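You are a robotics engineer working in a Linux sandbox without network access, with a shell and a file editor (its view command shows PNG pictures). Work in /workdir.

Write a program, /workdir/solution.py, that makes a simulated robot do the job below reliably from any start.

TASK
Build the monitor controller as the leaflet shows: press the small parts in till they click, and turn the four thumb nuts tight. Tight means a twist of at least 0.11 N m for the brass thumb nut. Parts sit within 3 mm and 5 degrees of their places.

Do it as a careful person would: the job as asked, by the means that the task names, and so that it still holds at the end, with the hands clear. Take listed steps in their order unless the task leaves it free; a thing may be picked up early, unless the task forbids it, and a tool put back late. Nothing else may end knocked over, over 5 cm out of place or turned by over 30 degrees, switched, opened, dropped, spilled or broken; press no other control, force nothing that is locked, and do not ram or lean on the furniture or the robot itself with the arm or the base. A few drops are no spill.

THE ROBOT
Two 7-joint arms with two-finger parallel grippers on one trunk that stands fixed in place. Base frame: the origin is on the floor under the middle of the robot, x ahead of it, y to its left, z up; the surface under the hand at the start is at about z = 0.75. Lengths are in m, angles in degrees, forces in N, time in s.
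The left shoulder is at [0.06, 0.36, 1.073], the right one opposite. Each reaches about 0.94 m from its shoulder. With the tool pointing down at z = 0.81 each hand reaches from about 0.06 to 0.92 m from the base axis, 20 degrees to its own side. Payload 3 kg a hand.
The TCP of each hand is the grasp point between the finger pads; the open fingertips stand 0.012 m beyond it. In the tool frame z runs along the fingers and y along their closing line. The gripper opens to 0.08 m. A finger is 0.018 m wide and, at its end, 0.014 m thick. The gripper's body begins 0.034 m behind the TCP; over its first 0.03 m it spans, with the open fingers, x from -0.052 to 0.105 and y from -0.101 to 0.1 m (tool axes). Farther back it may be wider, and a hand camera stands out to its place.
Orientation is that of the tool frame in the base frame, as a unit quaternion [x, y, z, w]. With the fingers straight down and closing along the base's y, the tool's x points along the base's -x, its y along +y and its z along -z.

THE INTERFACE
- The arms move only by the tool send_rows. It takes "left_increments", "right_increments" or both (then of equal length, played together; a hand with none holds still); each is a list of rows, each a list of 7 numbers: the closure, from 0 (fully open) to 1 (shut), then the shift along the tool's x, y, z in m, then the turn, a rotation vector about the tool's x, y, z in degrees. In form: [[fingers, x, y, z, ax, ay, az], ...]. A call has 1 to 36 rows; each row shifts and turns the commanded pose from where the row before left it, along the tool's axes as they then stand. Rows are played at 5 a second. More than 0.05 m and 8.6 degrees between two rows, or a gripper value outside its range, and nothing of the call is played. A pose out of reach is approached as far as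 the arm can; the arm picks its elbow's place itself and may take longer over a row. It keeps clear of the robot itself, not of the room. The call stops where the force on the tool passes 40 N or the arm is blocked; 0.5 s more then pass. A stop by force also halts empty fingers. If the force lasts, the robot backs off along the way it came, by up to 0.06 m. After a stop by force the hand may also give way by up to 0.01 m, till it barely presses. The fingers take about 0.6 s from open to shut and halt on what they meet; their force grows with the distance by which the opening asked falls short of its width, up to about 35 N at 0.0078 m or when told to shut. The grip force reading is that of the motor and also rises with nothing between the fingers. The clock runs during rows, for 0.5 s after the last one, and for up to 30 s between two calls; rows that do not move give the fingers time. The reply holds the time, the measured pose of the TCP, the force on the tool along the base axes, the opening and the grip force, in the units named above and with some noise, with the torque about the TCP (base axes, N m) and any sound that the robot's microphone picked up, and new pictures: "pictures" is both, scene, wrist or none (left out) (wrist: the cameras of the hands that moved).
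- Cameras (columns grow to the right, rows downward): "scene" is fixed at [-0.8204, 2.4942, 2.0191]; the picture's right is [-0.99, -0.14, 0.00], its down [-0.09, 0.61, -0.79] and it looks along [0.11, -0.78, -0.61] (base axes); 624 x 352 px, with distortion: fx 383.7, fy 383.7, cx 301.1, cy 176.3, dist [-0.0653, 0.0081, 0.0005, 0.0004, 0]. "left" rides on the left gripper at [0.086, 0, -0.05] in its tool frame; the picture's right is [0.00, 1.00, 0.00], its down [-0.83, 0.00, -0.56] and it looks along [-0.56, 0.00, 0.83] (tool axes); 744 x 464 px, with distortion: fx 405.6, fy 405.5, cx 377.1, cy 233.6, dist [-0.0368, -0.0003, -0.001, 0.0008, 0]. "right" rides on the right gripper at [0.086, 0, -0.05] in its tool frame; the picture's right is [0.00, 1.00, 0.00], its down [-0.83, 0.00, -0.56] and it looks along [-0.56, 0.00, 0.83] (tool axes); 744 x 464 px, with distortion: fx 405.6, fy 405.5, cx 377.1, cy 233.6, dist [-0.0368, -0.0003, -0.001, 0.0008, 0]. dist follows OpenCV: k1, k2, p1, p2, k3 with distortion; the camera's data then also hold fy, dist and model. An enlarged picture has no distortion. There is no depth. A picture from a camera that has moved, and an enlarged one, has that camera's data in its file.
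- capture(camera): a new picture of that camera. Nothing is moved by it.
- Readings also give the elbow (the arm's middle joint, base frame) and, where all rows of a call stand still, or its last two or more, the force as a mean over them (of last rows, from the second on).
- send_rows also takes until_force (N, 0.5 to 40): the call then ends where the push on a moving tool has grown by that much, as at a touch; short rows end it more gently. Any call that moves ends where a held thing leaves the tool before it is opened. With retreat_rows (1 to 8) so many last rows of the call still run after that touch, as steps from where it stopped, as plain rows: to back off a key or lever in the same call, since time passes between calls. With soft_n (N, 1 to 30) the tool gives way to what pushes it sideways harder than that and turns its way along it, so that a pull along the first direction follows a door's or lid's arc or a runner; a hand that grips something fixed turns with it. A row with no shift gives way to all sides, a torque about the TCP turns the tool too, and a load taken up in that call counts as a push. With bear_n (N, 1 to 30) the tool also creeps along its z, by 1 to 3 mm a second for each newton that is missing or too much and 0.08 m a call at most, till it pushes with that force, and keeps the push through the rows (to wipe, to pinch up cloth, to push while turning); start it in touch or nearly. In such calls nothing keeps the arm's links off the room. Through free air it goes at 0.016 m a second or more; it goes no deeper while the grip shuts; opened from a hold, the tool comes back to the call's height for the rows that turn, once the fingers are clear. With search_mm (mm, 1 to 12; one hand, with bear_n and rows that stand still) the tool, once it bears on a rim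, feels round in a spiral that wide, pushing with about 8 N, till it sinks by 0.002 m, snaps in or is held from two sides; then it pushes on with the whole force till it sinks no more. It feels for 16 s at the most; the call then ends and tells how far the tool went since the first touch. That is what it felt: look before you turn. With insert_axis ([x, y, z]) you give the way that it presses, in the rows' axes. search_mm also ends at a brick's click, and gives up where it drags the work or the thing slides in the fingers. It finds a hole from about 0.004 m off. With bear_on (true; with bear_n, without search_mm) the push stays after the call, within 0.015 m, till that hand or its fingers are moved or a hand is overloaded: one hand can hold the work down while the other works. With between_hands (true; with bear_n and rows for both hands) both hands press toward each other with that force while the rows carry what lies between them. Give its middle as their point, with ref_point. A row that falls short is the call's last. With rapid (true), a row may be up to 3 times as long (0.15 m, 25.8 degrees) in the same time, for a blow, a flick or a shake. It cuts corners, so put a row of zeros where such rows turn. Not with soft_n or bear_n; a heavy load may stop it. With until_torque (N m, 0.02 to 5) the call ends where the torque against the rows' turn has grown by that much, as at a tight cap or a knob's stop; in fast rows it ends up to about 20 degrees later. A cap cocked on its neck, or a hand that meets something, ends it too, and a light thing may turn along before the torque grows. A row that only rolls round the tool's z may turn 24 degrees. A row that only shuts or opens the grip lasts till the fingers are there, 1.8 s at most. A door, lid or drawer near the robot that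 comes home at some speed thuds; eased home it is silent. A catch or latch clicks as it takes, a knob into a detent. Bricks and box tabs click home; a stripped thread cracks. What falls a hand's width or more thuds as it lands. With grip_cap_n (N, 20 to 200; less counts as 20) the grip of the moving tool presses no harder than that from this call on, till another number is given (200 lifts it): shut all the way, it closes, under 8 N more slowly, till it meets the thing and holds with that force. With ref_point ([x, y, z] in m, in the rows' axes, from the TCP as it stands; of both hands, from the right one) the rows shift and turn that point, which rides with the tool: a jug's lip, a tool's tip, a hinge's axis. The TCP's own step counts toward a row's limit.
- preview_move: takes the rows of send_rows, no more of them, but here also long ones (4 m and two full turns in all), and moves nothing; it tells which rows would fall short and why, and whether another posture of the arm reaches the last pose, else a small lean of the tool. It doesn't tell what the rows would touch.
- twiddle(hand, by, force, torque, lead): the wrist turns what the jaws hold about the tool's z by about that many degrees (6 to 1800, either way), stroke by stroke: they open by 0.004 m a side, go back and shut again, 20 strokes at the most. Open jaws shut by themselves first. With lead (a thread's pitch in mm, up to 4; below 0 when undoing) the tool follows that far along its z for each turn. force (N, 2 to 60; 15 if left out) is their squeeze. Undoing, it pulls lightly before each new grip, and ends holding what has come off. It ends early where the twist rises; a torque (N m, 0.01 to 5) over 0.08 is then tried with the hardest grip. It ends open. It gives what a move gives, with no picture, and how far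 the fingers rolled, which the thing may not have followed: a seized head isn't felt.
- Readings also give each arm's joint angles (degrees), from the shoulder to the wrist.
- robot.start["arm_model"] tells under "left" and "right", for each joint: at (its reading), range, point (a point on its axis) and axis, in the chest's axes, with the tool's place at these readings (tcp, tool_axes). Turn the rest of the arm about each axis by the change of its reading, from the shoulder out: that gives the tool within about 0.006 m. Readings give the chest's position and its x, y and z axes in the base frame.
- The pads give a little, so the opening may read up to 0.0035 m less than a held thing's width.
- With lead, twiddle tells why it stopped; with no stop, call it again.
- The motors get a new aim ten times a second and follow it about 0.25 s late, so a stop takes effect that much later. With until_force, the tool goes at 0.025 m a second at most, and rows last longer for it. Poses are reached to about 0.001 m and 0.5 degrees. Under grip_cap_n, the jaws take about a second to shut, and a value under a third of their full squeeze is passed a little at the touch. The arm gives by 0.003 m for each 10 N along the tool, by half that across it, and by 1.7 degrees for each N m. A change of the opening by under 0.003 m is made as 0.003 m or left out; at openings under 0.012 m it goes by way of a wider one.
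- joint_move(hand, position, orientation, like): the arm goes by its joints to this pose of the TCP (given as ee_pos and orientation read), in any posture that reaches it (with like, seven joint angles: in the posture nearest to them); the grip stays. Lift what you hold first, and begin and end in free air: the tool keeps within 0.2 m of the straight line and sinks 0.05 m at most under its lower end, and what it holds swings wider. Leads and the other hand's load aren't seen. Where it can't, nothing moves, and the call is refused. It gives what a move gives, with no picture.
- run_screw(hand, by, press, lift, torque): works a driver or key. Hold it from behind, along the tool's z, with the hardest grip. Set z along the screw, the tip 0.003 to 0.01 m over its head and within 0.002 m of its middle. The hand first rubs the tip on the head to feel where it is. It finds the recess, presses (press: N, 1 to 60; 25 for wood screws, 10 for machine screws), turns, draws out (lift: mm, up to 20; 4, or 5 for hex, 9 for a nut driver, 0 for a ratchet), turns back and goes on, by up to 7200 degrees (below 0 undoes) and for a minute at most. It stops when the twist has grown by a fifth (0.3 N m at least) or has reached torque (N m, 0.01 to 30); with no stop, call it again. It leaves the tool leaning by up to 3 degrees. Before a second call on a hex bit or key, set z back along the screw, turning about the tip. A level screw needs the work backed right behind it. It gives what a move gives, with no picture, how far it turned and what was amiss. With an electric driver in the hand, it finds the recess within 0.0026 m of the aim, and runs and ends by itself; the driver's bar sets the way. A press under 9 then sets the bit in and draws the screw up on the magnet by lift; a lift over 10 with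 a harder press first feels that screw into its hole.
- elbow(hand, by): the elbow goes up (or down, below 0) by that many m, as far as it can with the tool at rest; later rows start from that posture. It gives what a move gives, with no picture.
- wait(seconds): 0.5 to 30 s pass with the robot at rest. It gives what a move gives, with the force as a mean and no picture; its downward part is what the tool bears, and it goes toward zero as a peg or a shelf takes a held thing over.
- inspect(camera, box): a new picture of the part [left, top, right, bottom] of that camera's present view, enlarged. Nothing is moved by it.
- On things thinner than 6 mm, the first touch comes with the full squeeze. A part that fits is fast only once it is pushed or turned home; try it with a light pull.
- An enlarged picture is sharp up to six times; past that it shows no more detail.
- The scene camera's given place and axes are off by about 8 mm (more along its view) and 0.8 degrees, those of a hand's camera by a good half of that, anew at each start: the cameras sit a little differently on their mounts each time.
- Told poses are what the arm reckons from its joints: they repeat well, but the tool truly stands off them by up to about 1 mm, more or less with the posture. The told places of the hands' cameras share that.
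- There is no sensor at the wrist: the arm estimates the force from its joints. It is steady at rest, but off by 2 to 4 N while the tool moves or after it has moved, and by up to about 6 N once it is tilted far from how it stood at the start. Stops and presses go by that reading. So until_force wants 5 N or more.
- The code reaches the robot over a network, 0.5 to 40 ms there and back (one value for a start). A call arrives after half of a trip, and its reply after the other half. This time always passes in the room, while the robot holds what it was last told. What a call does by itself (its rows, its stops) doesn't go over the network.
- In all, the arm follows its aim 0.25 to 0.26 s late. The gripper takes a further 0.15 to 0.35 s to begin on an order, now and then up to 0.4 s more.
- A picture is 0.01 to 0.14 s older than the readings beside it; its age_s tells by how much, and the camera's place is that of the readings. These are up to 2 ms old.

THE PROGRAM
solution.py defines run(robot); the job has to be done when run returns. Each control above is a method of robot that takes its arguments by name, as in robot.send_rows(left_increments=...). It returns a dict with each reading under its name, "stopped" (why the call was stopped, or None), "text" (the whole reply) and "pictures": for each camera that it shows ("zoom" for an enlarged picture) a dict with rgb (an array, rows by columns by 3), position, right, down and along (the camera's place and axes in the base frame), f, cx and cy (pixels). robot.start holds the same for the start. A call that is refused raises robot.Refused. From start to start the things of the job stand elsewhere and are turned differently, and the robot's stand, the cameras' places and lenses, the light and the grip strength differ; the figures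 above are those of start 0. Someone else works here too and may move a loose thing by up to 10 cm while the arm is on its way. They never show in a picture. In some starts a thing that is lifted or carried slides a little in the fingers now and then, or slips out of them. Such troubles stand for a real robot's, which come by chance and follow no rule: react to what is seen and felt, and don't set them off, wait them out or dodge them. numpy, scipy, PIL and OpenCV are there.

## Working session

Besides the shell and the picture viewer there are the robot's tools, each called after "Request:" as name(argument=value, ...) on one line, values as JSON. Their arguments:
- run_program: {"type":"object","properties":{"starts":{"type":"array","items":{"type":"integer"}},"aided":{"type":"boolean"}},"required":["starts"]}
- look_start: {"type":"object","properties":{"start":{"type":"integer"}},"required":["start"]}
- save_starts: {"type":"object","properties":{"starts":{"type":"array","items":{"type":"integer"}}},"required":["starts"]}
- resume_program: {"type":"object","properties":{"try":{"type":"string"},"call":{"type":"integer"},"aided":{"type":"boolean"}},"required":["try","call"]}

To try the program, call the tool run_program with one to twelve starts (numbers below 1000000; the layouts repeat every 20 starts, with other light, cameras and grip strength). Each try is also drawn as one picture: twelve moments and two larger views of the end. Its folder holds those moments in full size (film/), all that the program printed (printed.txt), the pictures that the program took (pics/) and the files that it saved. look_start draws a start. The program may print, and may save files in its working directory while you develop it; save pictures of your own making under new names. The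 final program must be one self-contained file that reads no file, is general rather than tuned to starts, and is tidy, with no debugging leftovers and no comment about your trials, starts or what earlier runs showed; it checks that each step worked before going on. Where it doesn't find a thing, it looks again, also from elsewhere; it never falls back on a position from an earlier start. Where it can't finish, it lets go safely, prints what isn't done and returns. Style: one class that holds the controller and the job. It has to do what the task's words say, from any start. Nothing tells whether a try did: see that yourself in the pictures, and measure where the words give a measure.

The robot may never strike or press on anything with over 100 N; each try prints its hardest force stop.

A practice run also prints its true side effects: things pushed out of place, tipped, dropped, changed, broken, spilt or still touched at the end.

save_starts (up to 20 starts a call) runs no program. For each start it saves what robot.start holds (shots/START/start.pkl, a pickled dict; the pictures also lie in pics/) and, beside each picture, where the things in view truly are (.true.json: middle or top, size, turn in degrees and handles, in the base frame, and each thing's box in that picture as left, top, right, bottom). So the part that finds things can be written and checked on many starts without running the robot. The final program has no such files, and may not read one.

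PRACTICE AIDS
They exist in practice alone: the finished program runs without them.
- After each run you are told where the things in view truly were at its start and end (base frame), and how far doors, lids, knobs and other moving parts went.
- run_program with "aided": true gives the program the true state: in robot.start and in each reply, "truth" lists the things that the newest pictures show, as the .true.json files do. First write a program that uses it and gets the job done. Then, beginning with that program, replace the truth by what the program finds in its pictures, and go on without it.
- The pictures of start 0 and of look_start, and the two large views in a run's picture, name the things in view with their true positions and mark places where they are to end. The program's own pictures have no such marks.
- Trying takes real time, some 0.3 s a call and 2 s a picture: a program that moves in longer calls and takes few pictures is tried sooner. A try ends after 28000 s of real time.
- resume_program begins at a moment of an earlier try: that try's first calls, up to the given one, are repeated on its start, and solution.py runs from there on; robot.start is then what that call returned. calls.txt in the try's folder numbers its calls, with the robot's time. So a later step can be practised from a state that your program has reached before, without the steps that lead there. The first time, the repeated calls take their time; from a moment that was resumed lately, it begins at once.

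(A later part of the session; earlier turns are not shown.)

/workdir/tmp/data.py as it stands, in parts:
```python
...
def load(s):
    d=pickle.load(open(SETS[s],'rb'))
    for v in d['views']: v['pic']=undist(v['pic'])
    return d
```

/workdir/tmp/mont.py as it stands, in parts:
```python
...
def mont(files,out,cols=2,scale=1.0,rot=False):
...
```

```bash
cd /workdir && for f in dev/h.py dev/collect.py tmp/data.py tmp/v1.py tmp/dims.py tmp/s1.py tmp/s3.py tmp/s4.py tmp/s6.py tmp/mont.py; do echo "#### $f"; cat $f; done
```

```text
#### dev/h.py
class H:
    def __init__(s, robot):
        s.robot=robot; s.r=robot.start; s.cl={h:max(0,1-s.r[h+'_width']/0.08) if s.r[h+'_grip_force']<3 else 1 for h in SIDE}; s.truth={}; s.note(s.r); s.n=0
        s.K=dict(f=405.6,cx=377.1,cy=233.6)
    def note(s,r):
        for t in r.get('truth') or []: s.truth[t['name'],tuple(t['centre'])]=t
    def tool(s,h):
        T=np.eye(4); T[:3,:3]=Rotation.from_quat(s.r[h+'_orientation']).as_matrix(); T[:3,3]=np.array(s.r[h+'_ee_pos'])*1000; return T
    def split(s,h,T):
        sw=swing(-UP,T[:3,2]); yaw=heading((inverse(sw)@T@inverse(DOWN))[:3,0])
        c=heading(T[:3,3]-[60,360*SIDE[h],0])-45*SIDE[h]
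        return np.r_[T[:3,3],rotation_vector(sw)[:2],c+wrap(yaw-c)]
    def join(s,q): return shift(*q[:3])@turn(q[3],q[4])@turn(z=q[5])@DOWN
    def rows(s,h,goals,step=40,ang=7.5):
        C=s.tool(h); rows=[]; a=s.split(h,C)
        for G in goals:
            b=s.split(h,G); n=int(max(norm(b[:3]-a[:3])/step,norm(b[3:]-a[3:])/ang))+1
            for i in range(1,n+1):
                N=s.join(a+(b-a)*i/n); S=inverse(C)@N; C=N
                rows.append([s.cl[h],*(S[:3,3]/1000),*rotation_vector(S)])
            a=b
        return rows
    def send(s,h,rows,**k):
        while rows:
            n=36 if k or len(rows)<14 else 10
            s.r=s.robot.send_rows(**{h+'_increments':[[float(np.clip(x,-99,99)) for x in r] for r in rows[:n]]},**k); rows=rows[n:]
            if s.r['stopped']: break
            if not k and s.tool(h)[2,3]>850 and abs(s.r[h+'_elbow'][1])>0.39:
                P('  elbow',h,s.r[h+'_elbow']); s.r=s.robot.elbow(hand=h,by=0.3)
        return s.r
    def go(s,h,*goals,step=40,**k):
        r=s.send(h,s.rows(h,goals,step)+[[s.cl[h]]+[0]*6]*(0 if k else 1),**k)
        e=norm(s.tool(h)[:3,3]-goals[-1][:3,3])
        if (r['stopped'] or e>1.5) and not k: P('  short',h,goals[-1][:3,3],e,r['stopped'])
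        if r['stopped'] and not k: raise SystemExit
    def push(s,h,d,step=3,**k):
        n=int(abs(d)/step)+1
        s.send(h,[[s.cl[h],0,0,d/n/1000,0,0,0]]*n+([] if k else [[s.cl[h]]+[0]*6]),**k)
    def grip(s,h,w,**k):
        s.cl[h]=float(np.clip(1-w/80,0,1)); s.send(h,[[s.cl[h]]+[0]*6]*2,**k)
    def say(s,h,tag):
        r=s.r; P(tag,s.tool(h)[:3,3],'F',np.round(r[h+'_contact_force'],1),'T',np.round(r[h+'_wrist_torque'],2),'w',r[h+'_width']*1000,'g',r[h+'_grip_force'],r['stopped'] or '',[ (k,r[k]) for k in r if 'sound' in k or 'hear' in k])
    def eye(s,h,target,dist=170,yaw=0,elev=45):
        R=turn(z=yaw)@turn(y=elev-55.8)@DOWN; C=R@CAMERA
        s.go(h,placed(R,np.array(target)-C[:3,2]*dist-C[:3,3]))
    def zoom(s,h,target,rad,tag):
        v=apply(inverse(s.tool(h)@CAMERA),target); K=s.K
        u=v[:2]/v[2]*K['f']+[K['cx'],K['cy']]; hh=min(230,max(39,K['f']*rad/v[2])); hw=hh*744/464
        u=np.clip(u,[hw,hh],[744-hw,464-hh])
        b=np.clip([u[0]-hw,u[1]-hh,u[0]+hw,u[1]+hh],0,[744,464,744,464]).round()
        r=s.robot.inspect(camera=h,box=b.astype(int).tolist()); p=r['pictures']['zoom']; s.note(r)
        s.n+=1; keep(f'z{s.n:02d}_{tag}',dict(hand=h,pic=p,tool=s.tool(h),tools={k:s.tool(k) for k in SIDE},truth=r.get('truth'),width=s.r[h+'_width']))
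        cv2.imwrite(f'z{s.n:02d}_{tag}.png',cv2.rotate(p['rgb'][...,::-1],cv2.ROTATE_180))
        return r
    def park(s,h):
        T=s.tool(h); s.go(h,placed(T,[*T[:2,3],max(T[2,3],950)]),shift(400,340*SIDE[h],1050)@DOWN)
def DN(p,yaw=0,tilt=0): return shift(*p)@turn(z=yaw)@turn(y=tilt)@DOWN
def extra(r):
    return [l for l in r['text'].split('\n') if not l.startswith(('t:','left','right','chest'))]
def tr(r,*keys): return [(t['name'][-8:],[round(x*1000) for x in t['centre']],t['yaw'],t['tilt']) for t in r['truth'] if any(k in t['name'] for k in keys)]
#### dev/collect.py
def run(robot):
    st=[robot.start]; cmd={}
    def tool(h):
        T=np.eye(4); T[:3,:3]=Rotation.from_quat(st[0][h+'_orientation']).as_matrix(); T[:3,3]=np.array(st[0][h+'_ee_pos'])*1000; return T
    def go(h,G):
        A=tool(h); rv=rotation_vector(inverse(A)@G); d=G[:3,3]-A[:3,3]
        n=int(max(norm(d)/40,norm(rv)/8))+1; rows=[]; C=A
        for i in range(1,n+1):
            N=placed(A@turn(*(rv*i/n)),A[:3,3]+d*i/n); S=inverse(C)@N; C=N
            rows.append([0,*(S[:3,3]/1000),*rotation_vector(S)])
        st[0]=robot.send_rows(**{h+'_increments':rows+[[0]*7]*2})
        if st[0]['stopped'] or norm(tool(h)[:3,3]-G[:3,3])>2: P('short',h,G[:3,3],st[0]['stopped'])
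    truth={}; views=[]
    def note(r):
        for t in r['truth']: truth[t['name'],tuple(t['centre'])]=t
    def pic(h,tag,target=None,rad=0):
        if target is None: r=robot.capture(camera=h); p=r['pictures'][h]
        else:
            v=apply(inverse(tool(h)@CAMERA),target); K=robot.start['pictures'][h]
            u=v[:2]/v[2]*K['f']+[K['cx'],K['cy']]; hh=max(39,K['f']*rad/v[2]); hw=hh*744/464
            b=np.clip([u[0]-hw,u[1]-hh,u[0]+hw,u[1]+hh],0,[744,464,744,464]).round()
            r=robot.inspect(camera=h,box=b.astype(int).tolist()); p=r['pictures']['zoom']
        note(r); views.append(dict(tag=tag,hand=h,pic=p,tool=tool(h),target=target))
    def eye(h,pos,yaw=0,tilt=0):
        R=turn(z=yaw)@turn(y=tilt)@DOWN; go(h,placed(R,np.array(pos)-(R@CAMERA)[:3,3]))
    note(robot.start)
    base=[t for t in truth.values() if 'base' in t['name']][0]
    cov=[t for t in truth.values() if 'cover' in t['name']][0]
    kit=np.array([cov['centre'][0]*1000-18,cov['centre'][1]*1000-215,757])
    go('right',shift(400,-430,1080)@DOWN)
    for h in ('left','right'):
        s=SIDE[h]
        for y in ((330,110) if s>0 else (-230,-20)):
            for x,z,t in ((-210,330,12),(-60,300,12)):
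                eye(h,kit+[x,y,z],0,t); pic(h,'survey')
        for t in list(truth.values()):
            c=np.array(t['centre'])*1000; n=t['name']
            if any(k in n for k in('leaflet','cloth','kit')): continue
            big=any(k in n for k in('base','board','cover'))
            if (c[1]>0)!=(s>0): continue
            if big:
                for o,yaw in (((-130,70,200),0),((-130,-70,200),0),((-60,0,230),0)):
                    if c[0]+o[0]<640: eye(h,c+o,yaw); pic(h,n,c,85)
            else:
                for o in ((-110,55,150),(-110,-55,150)):
                    eye(h,c+o); pic(h,n,c+np.random.randn(3)*2,26)
        go(h,shift(400,430*s,1080)@DOWN)
    keep('data',dict(views=views,truth=list(truth.values()),kit=kit))
#### tmp/data.py
import pickle,glob,cv2,numpy as np,sys
sys.path.insert(0,'/workdir'); sys.path.insert(0,'/workdir/tmp')
from mont import mont
SETS={int(f.split('start')[1].split('/')[0]):f for f in sorted(glob.glob('/workdir/runs/0*/data.pkl'))}
def undist(p):
    if p.get('dist') is None or not np.any(p['dist']): return p
    K=np.array([[p['f'],0,p['cx']],[0,p['fy'],p['cy']],[0,0,1]]); K2=K.copy(); K2[1,1]=p['f']
    m=cv2.initUndistortRectifyMap(K,np.array(p['dist']),None,K2,(744,464),cv2.CV_32FC1)
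    q=dict(p); q['rgb']=cv2.remap(p['rgb'],*m,cv2.INTER_CUBIC,borderMode=cv2.BORDER_REPLICATE); q['dist']=None; return q
def load(s):
    d=pickle.load(open(SETS[s],'rb'))
    for v in d['views']: v['pic']=undist(v['pic'])
    return d
#### tmp/v1.py
from data import *
from core import *
def hand_shape(w):
    out=[]
    for s in (1,-1):
        out+=[block('black',(18,14),(-6,TIP),(0,s*(w/2+7))),block('white',(22,14),(-26,-6),(0,s*(w/2+19)))]
        sq=lambda sx,y0,y1,z:[[ -sx,min(s*y0,s*y1),z],[sx,min(s*y0,s*y1),z],[sx,max(s*y0,s*y1),z],[-sx,max(s*y0,s*y1),z]]
        out[-1]=solid('white',sq(11,w/2+17,w/2+27,-25),sq(10.5,w/2+7,w/2+15.5,-6))
    return shape(6,*out)
H80=hand_shape(80)
def V(v,mount=CAMERA,gain=1,scr=True): return make_view(v['pic'],v['tool'],mount,gain,H80)
def draw(view,items,scale=1,rot=True,reach=None,im=None):
    im=np.clip(view.rgb[...,::-1],0,255).astype(np.uint8).copy()
    if scale!=1: im=cv2.resize(im,None,fx=scale,fy=scale,interpolation=cv2.INTER_CUBIC)
    for form,pose in items:
        f=trace(view,form,pose,reach or 0.5)
        for p in project(view,f[:,:3]): cv2.circle(im,tuple(np.round(((p+.5)*scale-.5)*16).astype(int)),14,(0,255,0),-1,cv2.LINE_AA,4)
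    return cv2.rotate(im,cv2.ROTATE_180) if rot else im
def T(d,key): return [t for t in d['truth'] if key in t['name']]
def gains(d):
    g={}
    for h in SIDE:
        x=np.vstack([v['pic']['rgb'][:330:4,::4].reshape(-1,3) for v in d['views'] if v['tag']=='survey' and v['hand']==h]).astype(float)
        g[h]=np.array([62,92,125])/np.median(x[x[:,2]>1.5*x[:,0]+5],0)
    return g
def pads(w,a=9.4,b=9.1,xt=7.4,zt=11.0):
    out=[]
    for s in (1,-1):
        p=block('black',(17.5,6),(-6,8),(0,s*(w/2+5.5)))
        p.planes[:,3]-=5
        o=np.array([0,s,0.]); X=np.array([1.,0,0]); Z=UP
        p.edges=[(np.array([8.75,s*(w/2+a),-5]),np.array([8.75,s*(w/2+b),7]),X,unit(o-X),False),
                 (np.array([xt,s*(w/2+2.5),zt]),np.array([xt,s*(w/2+7.5),zt]),X,Z,False)]
        out.append(p)
    return shape(0.5,*out)
MATS=shape(10,block('mat',(320,640),(-7,0)))
PAD=pads(80.1)
def calib(views,mount,kit,verbose=False):
    moved=np.zeros(12); K=np.diag(1/np.r_[5,5,5,np.radians([.6,.6,.6]),30,30,1,np.radians([.05,.05,3])]**2)
    for reach in (12,10,8,6,4,3,2,1.5,1,.7,.5,.5):
        A=K.copy(); b=-K@moved; res=[]
        for v in views:
            v.eye=v.tool@mount; scr=v.screens
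            for form,pose,r,own in ((PAD,v.tool,reach,0),(MATS,kit,2*reach+1,1)):
                v.screens=scr if own else []
                f=trace(v,form,pose,r); n=f[:,3:6]@v.tool[:3,:3]; p=apply(inverse(v.tool),f[:,:3])
                L=np.c_[-n,-np.cross(p-CAMERA[:3,3],n),own*f[:,3:6],own*np.cross(f[:,:3]-kit[:3,3],f[:,3:6])]
                W=L.T*trusts(f,r)/(1+reach/.6)**2; A+=W@L; b+=W@f[:,6]
                res.append(round(float(np.median(abs(f[:,6]))),2))
            v.screens=scr
        s=np.linalg.solve(A,b); moved+=s
        mount=shift(*(CAMERA[:3,3]+s[:3]))@turn(*np.degrees(s[3:6]))@shift(*-CAMERA[:3,3])@mount
        kit=placed(turn(*np.degrees(s[9:]))@kit,kit[:3,3]+s[6:9])
    for v in views: v.eye=v.tool@mount
    return mount,kit,res
#### tmp/dims.py
from v1 import *
CAL=pickle.load(open('/workdir/tmp/cal.pkl','rb'))
def refine(make,p,inst,fixed=(),iters=5,prior=1.0,reach=(1.5,.8,.5,.4,.3,.3,.3)):
    """inst: list of [views,pose]"""
    p=dict(p); keys=[k for k in p if k not in fixed]
    for r in reach:
        F=make(**p); D=[]
        for k in keys:
            q=dict(p); q[k]+=1e-4; D.append((make(**q).edge.point-F.edge.point)/1e-4)
        D=np.array(D); n=len(keys); A=np.eye(n)/prior**2; b=np.zeros(n); st=[]
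        for I in inst:
            I[1]=fit(I[0],F,I[1],[3,3,3,10,10,10],reach=r)
            H=np.zeros((n+6,n+6)); g=np.zeros(n+6); mid=apply(I[1],F.middle)
            for v in I[0]:
                f=trace(v,F,I[1],r); idx=f[:,9].astype(int)
                L=np.c_[np.einsum('kij,ij->ik',D[:,idx],f[:,3:6]@I[1][:3,:3]),f[:,3:6],np.cross(f[:,:3]-mid,f[:,3:6])]
                W=L.T*trusts(f,r); H+=W@L; g+=W@f[:,6]; st.append(np.average(np.minimum(abs(f[:,6]),.3),weights=f[:,7]))
            Hi=np.linalg.inv(H[n:,n:]+np.eye(6)*.05)
            A+=H[:n,:n]-H[:n,n:]@Hi@H[n:,:n]; b+=g[:n]-H[:n,n:]@Hi@g[n:]
        s=np.linalg.solve(A,b)
        for k,x in zip(keys,s): p[k]+=x*1.3
    sd=np.sqrt(np.diag(np.linalg.inv(A)))
    print({k:(round(float(p[k]),2)) for k in keys},'res',round(np.mean(st),3))
    return p
def instances(key,init,maxn=8):
    out=[]
    for s in SETS:
        d=load(s)
        for t in T(d,key):
            c=np.array(t['centre'])*1000
            vs=[V(v,CAL[s,v['hand']][0],CAL[s,v['hand']][2]) for v in d['views'] if v['tag']==t['name'] and norm(v['target']-c)<9]
            P=init(t,c)
            if len(vs)>=2 and P is not None: out.append([vs,P,s,t]); break
        if len(out)>=maxn: break
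    return out
def show(inst,F,out='/workdir/tmp/m.png',n=4,crop=(slice(40,424),slice(180,564))):
    cv2.imwrite(out,np.hstack([draw(I[0][0],[(F,I[1])])[crop] for I in inst[:n]]))
#### tmp/s1.py
from dims import *
import time
KEY={'base':'base','board':'green con','heat sink':'sink','red module':'red f','blue module':'blue a','fuse':'fuse','jumper':'jumper','spacer':'spacer','cover':'cover','nut':'nut'}
def survey(s):
    d=load(s); return d,[V(v,CAL[s,v['hand']][0],CAL[s,v['hand']][2]) for v in d['views'] if v['tag']=='survey'],CAL[s,'left'][1]
if __name__=='__main__':
  for s in SETS:
    d,vs,kit=survey(s); t0=time.time()
    S=sightings(vs,list(FORMS),np.r_[kit[:2,3]+[-215,-420],756],np.r_[kit[:2,3]+[190,480],794])
    out=[]
    for n in FORMS:
        r=[]
        for t in T(d,KEY[n]):
            c=np.array(t['centre'])*1000
            e=norm(S[n][:,:2]-c[:2]); k=np.flatnonzero(e<(8 if FORMS[n].size[0]<50 else 30))
            r.append(f"#{k[0]}:{S[n][k[0],3]:.2f}/{e[k[0]]:.0f}/{S[n][k[0],2]-c[2]:.0f}" if len(k) else 'MISS')
        out.append(n[:4]+' '+' '.join(r))
    print(s,round(time.time()-t0,1),' | '.join(out))
#### tmp/s3.py
from s1 import *
from multiprocessing import Pool
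cv2.setNumThreads(1)
def ground(kit,p): return MAT if (abs(apply(inverse(kit),p)[:2])<[160,320]).all() else TABLE
def job(s):
    d,vs,kit=survey(s); out=[]
    S=sightings(vs,list(FORMS),np.r_[kit[:2,3]+[-195,-420],756],np.r_[kit[:2,3]+[186,450],794])
    for n,F in FORMS.items():
        if len(sys.argv)>2 and n not in sys.argv[2:]: continue
        big=F.size[0]>50
        for k,p in enumerate(S[n][:{'spacer':30,'nut':7,'cover':5}.get(n,3)]):
            p=p[:3].copy()
            if big: p[2]=MAT+7
            v=best_views(vs,p)
            if not v: continue
            t1=time.time(); f=search(v,n,p,45 if big else 4,ground(kit,p)+(8 if n=='cover' else 0))
            out.append(dict(s=s,n=n,k=k,f=f,dt=time.time()-t1,kit=kit,truth=T(d,KEY[n]),p=p))
    return out
def zjob(s):
    d=load(s); kit=CAL[s,'left'][1]; out=[]; rng=np.random.default_rng(s)
    for n,F in FORMS.items():
        if len(sys.argv)>2 and n not in sys.argv[2:]: continue
        big=F.size[0]>50
        for t in T(d,KEY[n]):
            c=np.array(t['centre'])*1000
            v=[V(v,CAL[s,v['hand']][0],CAL[s,v['hand']][2]) for v in d['views'] if v['tag']==t['name'] and norm(v['target']-c)<9][:2]
            p=np.r_[c[:2],t['foot_top_z'][1]*1000-2 if not big else MAT+8]+rng.normal(size=3)*1.5
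            if not v: continue
            t1=time.time(); f=search(v,n,p,15 if big else 4,ground(kit,p)+(8 if n=='cover' else 0))
            out.append(dict(s=s,n=n,k=0,f=f,dt=time.time()-t1,kit=kit,truth=[t],p=p))
    return out
if __name__=='__main__':
    with Pool(2) as pl:
        if 's' in sys.argv[1]: pickle.dump(sum(pl.map(job,list(SETS)),[]),open('R.pkl','wb'))
        if 'z' in sys.argv[1]: pickle.dump(sum(pl.map(zjob,list(SETS)),[]),open('Z.pkl','wb'))
#### tmp/s4.py
from s1 import *
def total(n,a,level,P):
    usual=P[2,2]>.9 if n in('base','board','heat sink','nut') else abs(P[2,2])>.9 if n in('spacer','cover') else -P[2,1]>.9 if 'module' in n else abs(P[2,1])>.9
    return a@[.55,.2,.25]+.03*level+.03*usual
def err(n,P,ts):
    m=apply(P,FORMS[n].middle); e,t=min([(norm(m-np.array(t['centre'])*1000),t) for t in ts],key=lambda x:x[0])
    Q=turn(z=t['yaw'])@turn(x=t['tilt'])@turn(z=180)
    tilt=between(P[:3,2],UP); tilt=min(tilt,180-tilt) if n in('spacer','cover') else tilt
    a=abs(tilt-t['tilt'])
    if n not in('nut','spacer') and (t['tilt']<3 or 84<t['tilt']<98): a=min(norm(rotation_vector(inverse(Q)@P@w)) for w in TWINS[n]+([turn(z=180)] if n=='board' else []))
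    return e,a,t
for fn in sys.argv[1:]:
  R=pickle.load(open(fn,'rb'))
  for n in FORMS:
    best={}; false=[]
    for r in R:
        if r['n']!=n: continue
        a,l,P=max(r['f'],key=lambda x:total(n,*x)); e,ang,t=err(n,P,r['truth']); sc=total(n,a,l,P); key=r['s'],tuple(t['centre'])
        x=(sc,r['s'],a,l,e,ang,apply(P,FORMS[n].middle)-r['kit'][:3,3])
        if e<14:
            if key not in best or sc>best[key][0]: best[key]=x
        else: false.append(x)
    if not best: continue
    b=sorted(best.values(),key=lambda x:x[0]); f=lambda x:f"{x[1]}:{x[0]:.2f}({'/'.join(str(int(100*y)) for y in x[2])}{'L' if x[3] else ''})"
    print('==',n,len(b),'t',round(np.mean([r['dt'] for r in R if r['n']==n]),2),'median',round(b[len(b)//2][0],2))
    print(' true',' '.join(f(x)+(f"[e{x[4]:.0f},a{x[5]:.0f}]" if x[4]>2.5 or x[5]>7 else '') for i,x in enumerate(b) if i<3 or x[4]>2.5 or x[5]>7))
    if false: print(' false',' '.join(f(x)+str(np.round(x[6]).astype(int).tolist()) for x in sorted(false,key=lambda x:-x[0])[:4]))
#### tmp/s6.py
import sys; sys.argv=sys.argv[:1]
from s4 import *
def draw2(view,F,P):
    im=np.clip(view.rgb[...,::-1]*1.3,0,255).astype(np.uint8).copy(); f=trace(view,F,P,max(.4,2*norm(P[:3,3]-view.eye[:3,3])/view.focal))
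    for p,s in zip(project(view,f[:,:3]),f[:,7]): cv2.circle(im,tuple(np.round(p*16).astype(int)),20,(0,int(255*s),int(255*(1-s))),-1,cv2.LINE_AA,4)
    return cv2.rotate(im,cv2.ROTATE_180)
if __name__=='__main__':
  F=FORMS['heat sink']; ims=[]
  for s in (28,38,36,24):
    d=load(s); t=T(d,'sink')[0]; c=np.array(t['centre'])*1000
    vs=[V(v,CAL[s,v['hand']][0],CAL[s,v['hand']][2]) for v in d['views'] if v['tag']==t['name']]
    best=None
    for az in (range(0,360,30) if t['tilt'] else [0]):
      for dy in ((-15,0,15) if t['tilt'] else [0]):
        P=shift(*c)@turn(z=az)@turn(x=t['tilt'])@turn(z=t['yaw']-az+dy)@shift(z=-8.4)
        P=fit(vs,F,P,[3,3,3,10,10,10],1.0); a=agreement(vs,F,P)
        if best is None or a[:2].sum()>best[0][:2].sum(): best=a,P
    a,P=best; print(s,a.round(2),apply(P,F.middle)-c,between(P[:3,2],UP),t['tilt'],glance(vs,HEAT_SINK_HULL,P[None],1.2))
    ims.append(np.vstack([draw2(vs[0],F,P)[40:424,190:554],cv2.rotate(np.dstack([vs[0].levels[0][...,3+PAINTS.index('black')]*255]*3).astype(np.uint8),cv2.ROTATE_180)[40:424,190:554]]))
  mont(ims,'m.png',4)
#### tmp/mont.py
import sys,cv2,numpy as np
def mont(files,out,cols=2,scale=1.0,rot=False):
    ims=[cv2.imread(f) if isinstance(f,str) else f for f in files]
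    if rot: ims=[cv2.rotate(i,cv2.ROTATE_180) for i in ims]
    ims=[cv2.resize(i,None,fx=scale,fy=scale,interpolation=cv2.INTER_AREA if scale<1 else cv2.INTER_CUBIC) for i in ims]
    h=max(i.shape[0] for i in ims);w=max(i.shape[1] for i in ims)
    rows=(len(ims)+cols-1)//cols
    M=np.zeros((rows*h,cols*w,3),np.uint8)
    for k,i in enumerate(ims):
        M[k//cols*h:k//cols*h+i.shape[0],k%cols*w:k%cols*w+i.shape[1]]=i
    cv2.imwrite(out,M)
if __name__=='__main__':
    mont(sys.argv[4:],sys.argv[1],int(sys.argv[2]),float(sys.argv[3]))
```

View /workdir/start0/pics/000_left.png

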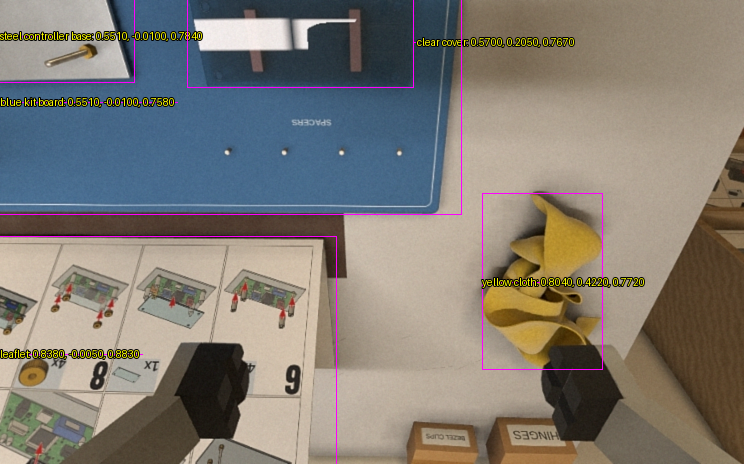

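```bash
cd /workdir && ls runs/003_start0 runs/004_start0 runs/004_start0/pics runs/005_start7 runs/005_start7/pics | head -80; cat shots/0/pics/000_scene.true.json | head -c 2500
```

```text
runs/003_start0:
calls.txt
film
film.png
leaf.pkl
leaf.png
leaf00.pkl
leaf00.png
leaf01.pkl
leaf01.png
leaf10.pkl
leaf10.png
leaf11.pkl
leaf11.png
leaf20.pkl
leaf20.png
leaf21.pkl
leaf21.png
pics
printed.txt
solution.py
top1.pkl
top1.png
top2.pkl
top2.png
top3.pkl
top3.png

runs/004_start0:
calls.txt
film
film.png
g0.pkl
g0.png
g0z.pkl
g0z.png
g1z.pkl
g1z.png
g2z.pkl
g2z.png
g3z.pkl
g3z.png
g4z.pkl
g4z.png
own1.pkl
own1.png
pics
printed.txt
solution.py

runs/004_start0/pics:
000_left.json
000_left.png
000_right.json
000_right.png
000_scene.json
000_scene.png
003_left.json
003_left.png
004_zoom.json
004_zoom.png
007_zoom.json
007_zoom.png
009_zoom.json
009_zoom.png
010_right.json
010_right.png
013_zoom.json
013_zoom.png
016_zoom.json
016_zoom.png

runs/005_start7:
base0.pkl
base0.png
base0_s.pkl
base0_s.png
base0_z.pkl
base0_z.png
base1.pkl
{"time_s": 0.0, "things": [{"name": "steel controller base", "centre": [0.551, -0.01, 0.784], "size": [0.17, 0.084, 0.055], "yaw": -90.0, "tilt": 0, "foot_top_z": [0.757, 0.812], "box": [161, 76, 181, 91]}, {"name": "green controller board", "centre": [0.428, 0.184, 0.77], "size": [0.14, 0.058, 0.014], "yaw": 175.0, "tilt": 11, "foot_top_z": [0.757, 0.784], "box": [166, 93, 187, 101]}, {"name": "white spacer", "centre": [0.646, -0.075, 0.771], "size": [0.012, 0.012, 0.028], "yaw": 124.0, "tilt": 0, "foot_top_z": [0.757, 0.785]}, {"name": "clear cover", "centre": [0.57, 0.205, 0.767], "size": [0.146, 0.058, 0.003], "yaw": -90.0, "tilt": 0, "foot_top_z": [0.765, 0.768], "box": [149, 93, 164, 102]}, {"name": "red firmware module", "centre": [0.64, -0.268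, 0.76], "size": [0.016, 0.006, 0.022], "yaw": 104.0, "tilt": 90, "foot_top_z": [0.757, 0.763]}, {"name": "yellow voltage jumper", "centre": [0.658, -0.171, 0.761], "size": [0.011, 0.008, 0.022], "yaw": 18.0, "tilt": 96, "foot_top_z": [0.756, 0.767]}, {"name": "brass thumb nut", "centre": [0.675, -0.294, 0.763], "size": [0.018, 0.018, 0.012], "yaw": -65.0, "tilt": 0, "foot_top_z": [0.757, 0.769]}, {"name": "brass thumb nut", "centre": [0.589, -0.294, 0.763], "size": [0.018, 0.018, 0.012], "yaw": 171.0, "tilt": 0, "foot_top_z": [0.757, 0.769]}, {"name": "yellow cloth", "centre": [0.804, 0.422, 0.772], "corners": [[0.691, 0.396, 0.764], [0.694, 0.391, 0.751], [0.892, 0.422, 0.773], [0.875, 0.496, 0.752]], "top_z": 0.826, "own_corners": [[0.694, 0.391, 0.751], [0.817, 0.386, 0.751], [0.848, 0.503, 0.751], [0.775, 0.368, 0.772]], "lies_open": 0.18, "box": [94, 102, 128, 118]}, {"name": "leaflet", "centre": [0.838, -0.005, 0.883], "size": [0.42, 0.193, 0.265], "yaw": -90.0, "tilt": 0, "foot_top_z": [0.75, 1.015], "box": [104, 47, 160, 99]}, {"name": "blue kit board", "centre": [0.551, -0.01, 0.758], "size": [0.64, 0.32, 0.016], "yaw": -90.0, "tilt": 0, "foot_top_z": [0.75, 0.766], "box": [131, 68, 198, 109]}]}
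```

View /workdir/tmp/ortho.png

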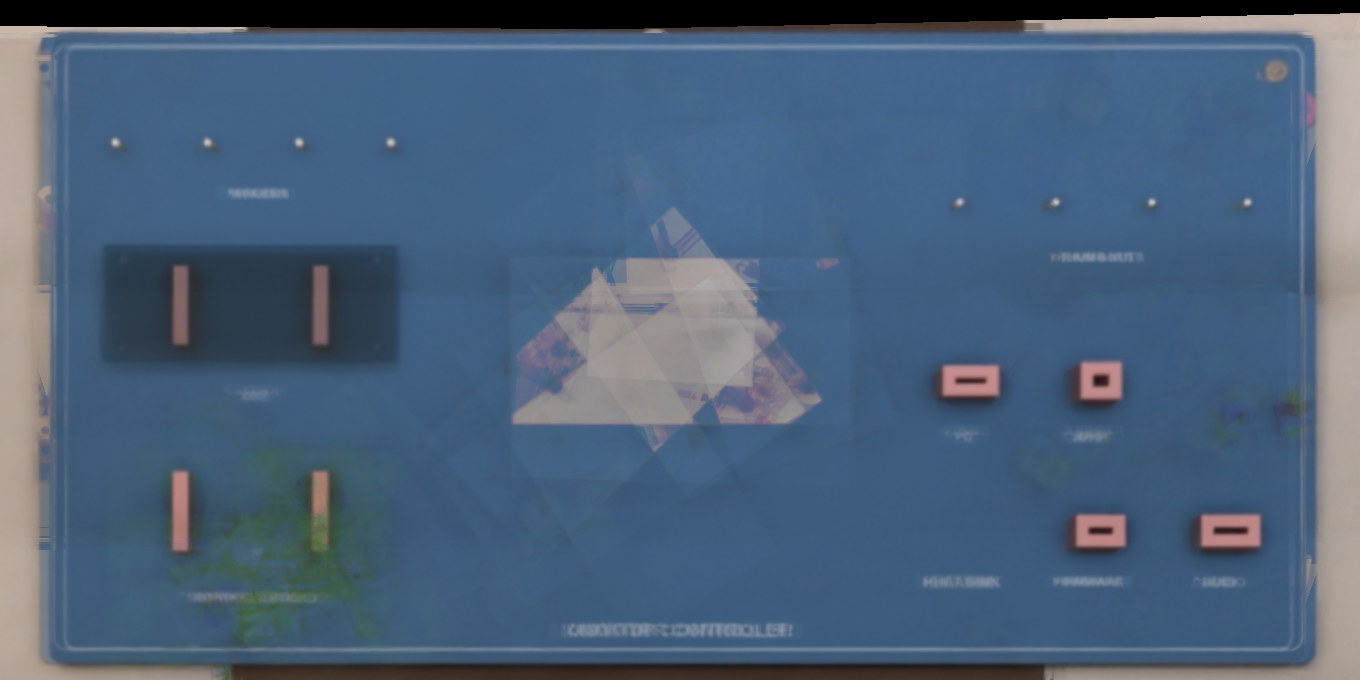

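```bash
cd /workdir && python3 -c "
import sys; sys.path.insert(0,'tmp')
from mont import mont
mont(['runs/003_start0/leaf%s.png'%k for k in ('00','10','20','01','11','21')],'tmp/m.png',3,0.7)
"; python3 - <<'E'
import pickle,numpy as np
T=pickle.load(open('/workdir/tmp/allT.pkl','rb'))
print(type(T),len(T))
for s in (T if isinstance(T,dict) else range(len(T))):
    L=T[s]; L=list(L.values()) if isinstance(L,dict) else L
    b=[t for t in L if 'base' in t['name']][0]; k=[t for t in L if 'kit' in t['name']][0]; p=[t for t in L if 'green' in t['name']]
    print(s,'kit',k['centre'][:2],'base',b['centre'][:2],b['yaw'],b['tilt'],'pcb',[(q['centre'][:2],q['yaw'],q['tilt']) for q in p])
E
```

```text
<class 'dict'> 20
0 kit [0.551, -0.01] base [0.551, -0.01] -90.0 0 pcb [([0.428, 0.184], 175.0, 11)]Traceback (most recent call last):
  File "<stdin>", line 6, in <module>
IndexError: list index out of range
```

View /workdir/tmp/m.png

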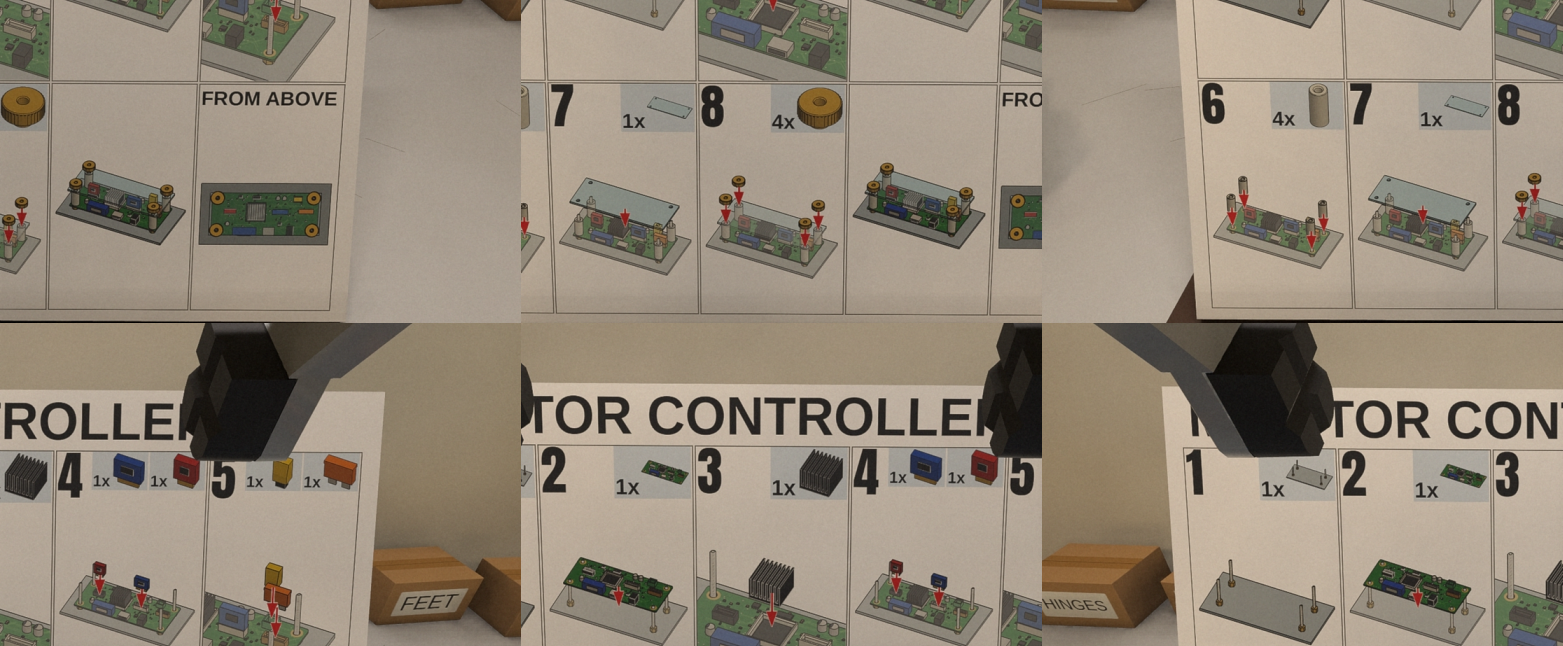

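```bash
cd /workdir && python3 - <<'E'
import pickle,numpy as np
T=pickle.load(open('/workdir/tmp/allT.pkl','rb'))
for s in T:
    L=T[s]; L=list(L.values()) if isinstance(L,dict) else L
    f=lambda key:[ (int(t['centre'][0]*1000),int(t['centre'][1]*1000),int(t['yaw']),t['tilt']) for t in L if key in t['name']]
    print(s,'cov',f('cover'),'base',f('base'),'pcb',f('green'),'n',len(L))
E
cat runs/017_start7/solution.py | sed -n '/^def run/,$p'; cat dev/t1.py
```

```text
0 cov [(570, 205, -90, 0)] base [(551, -10, -90, 0)] pcb [(428, 184, 175, 11)] n 11
1 cov [(666, 260, -90, 0)] base [(673, 5, -160, 0)] pcb [(552, 199, 29, 6)] n 16
2 cov [(666, 210, -90, 0)] base [(661, 7, -143, 0)] pcb [(501, 186, 107, 0)] n 15
3 cov [(657, 307, -89, 0)] base [(592, 122, 126, 0)] pcb [(534, 330, -17, 14)] n 16
4 cov [(716, 160, -90, 0)] base [(698, -55, -90, 0)] pcb [(564, 36, -68, 0)] n 16
5 cov [(616, 260, -90, 0)] base [(569, 55, 47, 0)] pcb [(513, 260, -90, 0)] n 16
6 cov [(616, 310, -90, 0)] base [(577, 132, -46, 0)] pcb [(513, 310, -90, 0)] n 16
7 cov [(616, 260, -90, 0)] base [(599, -1, -90, 0)] pcb [(481, 2, -115, 0)] n 15
8 cov [(516, 210, -90, 0)] base [(565, -61, 92, 1)] pcb [(416, 184, 136, 0)] n 12
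9 cov [(716, 210, -90, 0)] base [(701, 22, -96, 0)] pcb [(571, 30, -72, 0)] n 16
10 cov [(716, 310, -90, 0)] base [(642, 127, 32, 0)] pcb [(579, 312, -89, 11)] n 16
11 cov [(616, 310, -90, 0)] base [(606, 64, 80, 0)] pcb [(466, 141, -56, 0)] n 15
12 cov [(666, 310, -90, 0)] base [(713, 118, -167, 0)] pcb [(530, 251, -23, 9)] n 16
13 cov [(666, 260, -90, 0)] base [(669, 69, -99, 0)] pcb [(529, 255, 58, 8)] n 16
14 cov [(566, 260, -90, 0)] base [(621, 25, 36, 0)] pcb [(446, 155, 126, 0)] n 15
15 cov [(666, 260, -90, 0)] base [(716, 61, -35, 0)] pcb [(531, 268, -90, 12)] n 16
16 cov [(716, 310, -90, 0)] base [(762, 96, 177, 0)] pcb [(566, 322, -59, 8)] n 16
17 cov [(661, 253, -89, 0)] base [(692, 13, 92, 0)] pcb [(495, 66, -98, 0)] n 16
18 cov [(621, 303, -91, 0)] base [(570, 87, 87, 0)] pcb [(495, 299, -150, 8)] n 15
19 cov [(666, 210, -90, 0)] base [(622, -29, -126, 0)] pcb [(515, 184, 111, 8)] n 16
def run(robot):
    s=H(robot); A='right'; B='left'
    s.park(B)
    part=shift(626,-124,760)@turn(z=161)@turn(x=90)@shift(0,0,-11)
    gA=frame([0,0,-1],[0,-1,0],[0,9,4])
    G=part@gA
    s.grip(A,32); s.go(A,placed(s.tool(A),[595,11,900]),G@shift(0,0,-100)); s.go(A,G@shift(0,0,-15)); s.go(A,G); s.say(A,'down')
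    s.grip(A,0,grip_cap_n=25); s.say(A,'grip'); s.zoom(A,apply(part,[0,0,11]),22,'agrip')
    s.go(A,G@shift(0,0,-120)); s.zoom(A,apply(s.tool(A)@inverse(gA),[0,0,11]),22,'alift')
    HA=turn(z=90)@turn(y=-45)@DOWN; Hp=placed(HA@inverse(gA),[500,0,980]); HA=Hp@gA
    s.go(A,HA); s.say(A,'held')
    HB=turn(x=-45)@DOWN; HB=placed(HB,apply(Hp,[0,0,26.7])); P(np.round(inverse(Hp)@HB,2))
    s.grip(B,16); s.go(B,HB@shift(0,0,-90)); s.go(B,HB@shift(0,0,-20)); c=apply(Hp,[0,0,11])
    s.zoom(B,c,25,'bsee'); s.zoom(A,c,25,'asee')
    s.go(B,HB); s.say(B,'at'); s.zoom(B,c,25,'bat'); s.zoom(A,c,25,'aat')
    s.grip(B,0,grip_cap_n=200); s.say(B,'grip'); s.say(A,'A')
    s.grip(A,34); s.say(B,'rel'); s.zoom(B,c,22,'brel'); s.zoom(A,c,22,'arel')
    s.go(A,HA@shift(0,0,-40)); r=s.zoom(A,c,22,'aback'); P(tr(r,'audio'))
def run(robot):
    s=H(robot)
    for h in SIDE:
        s.go(h,DN([420,330*SIDE[h],1000],0,0))
        for w in (80,30,0):
            s.grip(h,w); s.r=robot.wait(seconds=0.5)
            for y in ((-46,46) if w==80 else (0,)):
                s.zoom(h,apply(s.tool(h),[5,y,2]),14 if w!=30 else 22,f'{h}{w}')
        s.grip(h,80)
    s.grip('right',30); s.go('right',DN([450,-40,960],0)); s.go('left',DN([430,330,1000],-90)); s.eye('left',[450,-40,965],260,yaw=-90,elev=25); s.zoom('left',[450,-40,965],25,'side')
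    s.go('right',DN([450,-40,960],50)); s.zoom('left',[450,-40,965],25,'side')
```

```bash
cd /workdir && python3 - <<'E'
import pickle
s=pickle.load(open('shots/0/start.pkl','rb'))
print(s.keys())
print({k:(v if k!='rgb' else v.shape) for k,v in s['pictures']['left'].items()})
print(s['arm_model'])
E
cat runs/022_start7/solution.py | sed -n '/^def run/,$p'; cat runs/023_start7/solution.py | sed -n '/^def run/,$p'; tail -20 runs/023_start7/printed.txt
```

```text
dict_keys(['stopped', 'text', 't', 'left_ee_pos', 'left_orientation', 'left_contact_force', 'left_wrist_torque', 'left_width', 'left_grip_force', 'left_joint angles', 'left_elbow', 'right_ee_pos', 'right_orientation', 'right_contact_force', 'right_wrist_torque', 'right_width', 'right_grip_force', 'right_joint angles', 'right_elbow', 'chest position', 'chest axes', 'pictures', 'arm_model'])
{'position': array([0.5256, 0.2628, 1.0587]), 'right': array([-0.0022,  1.    ,  0.0011]), 'down': array([0.8278, 0.0012, 0.561 ]), 'along': array([ 0.561 ,  0.0022, -0.8278]), 'f': 405.6, 'cx': 377.1, 'cy': 233.6, 'fy': 405.5, 'dist': array([-0.0368, -0.0003, -0.001 ,  0.0008,  0.    ]), 'model': 'radial', 'age_s': 0.08, 'rgb': (464, 744, 3)}
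{'left': {'at': [4.97, 6.12, 5.16, 120.51, -0.67, 53.47, 10.58], 'range': [[-164.0, 164.0], [-99.0, 99.0], [-164.0, 164.0], [6.0, 174.0], [-164.0, 164.0], [-33.0, 179.0], [-209.0, 119.0]], 'point': [[0.06, 0.36, 0.0], [0.06, 0.36, 0.0], [0.0936, 0.3571, 0.3142], [0.1743, 0.3426, 0.3054], [0.5259, 0.2783, 0.1427], [0.5259, 0.2783, 0.1427], [0.6123, 0.2623, 0.0356]], 'axis': [[0.0, 0.0, -1.0], [0.0867, 0.9962, 0.0], [-0.1062, 0.0092, -0.9943], [0.1755, 0.9844, -0.0096], [-0.7893, 0.1465, 0.5963], [0.1824, 0.9832, -0.0001], [0.0013, -0.0001, 1.0]], 'slides': [False, False, False, False, False, False, False], 'tcp': [0.6122, 0.2623, -0.0644], 'tool_axes': [[-1.0, -0.0012, 0.0013], [-0.0012, 1.0, 0.0001], [-0.0013, 0.0001, -1.0]]}, 'right': {'at': [10.52, 13.48, 4.51, 101.63, -1.15, 64.92, 15.37], 'range': [[-164.0, 164.0], [-99.0, 99.0], [-164.0, 164.0], [6.0, 174.0], [-164.0, 164.0], [-33.0, 179.0], [-209.0, 119.0]], 'point': [[0.06, -0.36, 0.0], [0.06, -0.36, 0.0], [0.1324, -0.3465, 0.3073], [0.2099, -0.3256, 0.2881], [0.5794, -0.2255, 0.2001], [0.5794, -0.2255, 0.2001], [0.6642, -0.2021, 0.0931]], 'axis': [[0.0, 0.0, 1.0], [-0.1826, 0.9832, 0.0], [0.2292, 0.0426, 0.9724], [-0.2573, 0.9662, 0.0184], [0.8732, 0.2406, -0.4238], [-0.2656, 0.9641, 0.0001], [0.0001, 0.0002, -1.0]], 'slides': [False, False, False, False, False, False, False], 'tcp': [0.6642, -0.2021, -0.0069], 'tool_axes': [[-1.0, -0.0006, -0.0001], [-0.0006, 1.0, 0.0002], [0.0001, 0.0002, -1.0]]}}
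def run(robot):
    s=H(robot); A='right'; B='left'
    for i in range(4):
        s.push(B,2.5); s.say(B,'more')
    s.push(B,-14); s.grip(B,14); s.push(B,-60,step=10)
    s.eye(B,[594,-20,785],150,yaw=0,elev=45); r=s.zoom(B,[594,-20,785],22,'a'); P(tr(r,'audio','green','base'))
    s.park(A)
    base=shift(592,-1,0)@turn(z=-91); h=B
    for (x,y,z),(a,b) in zip(((658,138,757),(746,258,757),(619,417,750),(566,426,750)),((63,22),(63,-22),(-63,22),(-63,-22))):
        G=DN([x,y,z+20+TIP],-90)
        s.grip(h,24); s.go(h,placed(s.tool(h),[*s.tool(h)[:2,3],900]),G@shift(0,0,-100),G@shift(0,0,-25)); s.go(h,G,step=6); s.grip(h,0,grip_cap_n=25); s.say(h,'grip')
        G2=DN(apply(base,[a,b,812+20+TIP]),-91)
        s.go(h,G@shift(0,0,-100),G2@shift(0,0,-40)); s.go(h,G2@shift(0,0,-4),step=6); s.say(h,'hover')
        r=s.zoom(h,apply(G2,[0,0,25]),22,'sp'); P([t for t in tr(r,'spacer') if t[1][2]>800])
        s.push(h,50,step=3,until_force=7); s.say(h,'down')
        if s.tool(h)[2,3]>825:
            s.send(h,[[1]+[0]*6]*3,bear_n=8,search_mm=4); s.say(h,'search'); P(extra(s.r))
        s.grip(h,18); s.push(h,-50,step=10)
    s.eye(B,[592,0,785],220,yaw=0,elev=50); r=s.zoom(B,[592,0,785],70,'a'); P(tr(r,'spacer','green','base'))
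def run(robot):
    s=H(robot); A='right'; h='left'
    G=DN([616,260,761+TIP],-90)
    s.grip(h,76); s.go(h,G@shift(0,0,-100),G@shift(0,0,-25)); s.go(h,G,step=6); s.grip(h,0,grip_cap_n=20); s.say(h,'grip')
    G2=DN([592,-1,812-4+TIP],-91)
    s.go(h,G@shift(0,0,-100),G2@shift(0,0,-40)); s.go(h,G2@shift(0,0,-4),step=6); s.say(h,'hover')
    r=s.zoom(h,apply(G2,[50,0,6]),40,'cov'); P(tr(r,'cover','base'))
    s.push(h,25,step=3,until_force=7); s.say(h,'down')
    if s.tool(h)[2,3]>815:
        s.send(h,[[1]+[0]*6]*3,bear_n=8,search_mm=4); s.say(h,'search'); P(extra(s.r))
    s.grip(h,70); s.push(h,-50,step=10); s.park(h)
    h=A; G=DN([535,-199,761.5+TIP],0)
    s.grip(h,30); s.go(h,G@shift(0,0,-100),G@shift(0,0,-25)); s.go(h,G,step=6); s.grip(h,0,grip_cap_n=20); s.say(h,'grip')
    base=shift(592,-1,0)@turn(z=-91); p=apply(base,[63,-22,812]); G2=DN(p+[0,0,4.5+TIP],0)
    s.go(h,G@shift(0,0,-100),G2@shift(0,0,-40)); s.go(h,G2@shift(0,0,-4),step=6); s.say(h,'hover')
    r=s.zoom(h,p+[0,0,6],18,'nut'); P([t for t in tr(r,'nut','cover','base') if t[1][2]>780])
    s.push(h,20,step=2,until_force=6); s.say(h,'down'); r=s.zoom(h,p+[0,0,6],18,'nut')
    for i in range(4):
        s.r=robot.twiddle(hand=h,by=1800 if i else 720,lead=0.7,torque=0.16,force=15); s.say(h,'tw'); P(s.r['t'],extra(s.r))
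        r=s.zoom(h,p+[0,0,0],18,'nut'); P([t for t in tr(r,'nut','cover','base') if t[1][2]>780])
hover [591.8, -1.2, 824.7] F [-2.9, 0.5, 0.5] T [-0.23, -0.35, 0.04] w 57.5 g 19.8  []
[('ler base', [592, -1, 784], -91.0, 0), ('ar cover', [592, -2, 818], -91.0, 0)]
down [592.6, -1.4, 809.4] F [-2.7, -0.2, 2.8] T [-0.11, -0.29, 0.0] w 57.5 g 20.0 stopped in row 7 (left hand): the force on the tool changed by as much as was asked; the commanded pose now lies on the row's line, as far along as the tool got []
  elbow left [-0.059, 0.392, 1.3759]
grip [535.0, -199.1, 773.9] F [-0.3, -1.9, -0.9] T [0.34, 0.05, 0.05] w 16.4 g 16.9  []
hover [569.2, -63.6, 832.4] F [-0.4, -1.1, 1.2] T [0.21, -0.04, 0.22] w 16.4 g 16.9  []
[('ler base', [592, -1, 784], -91.0, 0), ('ar cover', [593, -2, 803], -91.0, 0), ('humb nut', [568, -64, 821], 24.0, 1)]
down [569.6, -63.5, 825.7] F [-1.3, -1.0, -1.2] T [0.22, -0.2, 0.19] w 16.4 g 17.1 stopped in row 6 (right hand): the force on the tool changed by as much as was asked; the commanded pose now lies on the row's line, as far along as the tool got []
tw [566.3, -62.5, 821.7] F [-1.2, -0.8, -0.8] T [0.16, -0.01, 0.03] w 26.3 g 0.0  []
371.2 ['stops so far: 1, the hardest at 40 N', 'fingers rolled: 720.0', 'strokes: 6']
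[('ler base', [590, -1, 784], -92.0, 0), ('ar cover', [589, -2, 803], -92.0, 0), ('humb nut', [565, -63, 813], 22.0, 0)]
tw [560.7, -60.1, 819.1] F [-1.5, -0.8, -0.1] T [0.17, 0.03, 0.07] w 26.3 g 0.2  []
435.8 ['stops so far: 1, the hardest at 40 N', 'fingers rolled: 1010.0', 'strokes: 7']
[('ler base', [588, 0, 784], -95.0, 0), ('ar cover', [587, -1, 803], -95.0, 0), ('humb nut', [561, -61, 811], 90.0, 0)]
tw [558.6, -60.4, 817.1] F [-1.4, 0.7, -2.1] T [0.05, 0.03, -0.11] w 26.3 g 0.0 the twist at the wrist rose to the torque asked for []
485.0 ['stops so far: 1, the hardest at 40 N', 'fingers rolled: 469.0', 'strokes: 5', 'stopped: the twist at the wrist rose to the torque asked for']
[('ler base', [586, 0, 784], -96.0, 0), ('ar cover', [587, 0, 803], -96.0, 0), ('humb nut', [558, -61, 810], -41.0, 0)]
tw [558.5, -60.5, 817.1] F [-0.7, -0.5, -0.9] T [0.04, 0.13, 0.02] w 26.3 g 0.1 the twist at the wrist rose to the torque asked for []
497.4 ['stops so far: 1, the hardest at 40 N', 'fingers rolled: 2.0', 'strokes: 2', 'stopped: the twist at the wrist rose to the torque asked for']
[('ler base', [586, 0, 784], -96.0, 0), ('ar cover', [587, 0, 803], -96.0, 0), ('humb nut', [558, -61, 811], -41.0, 0)]
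```

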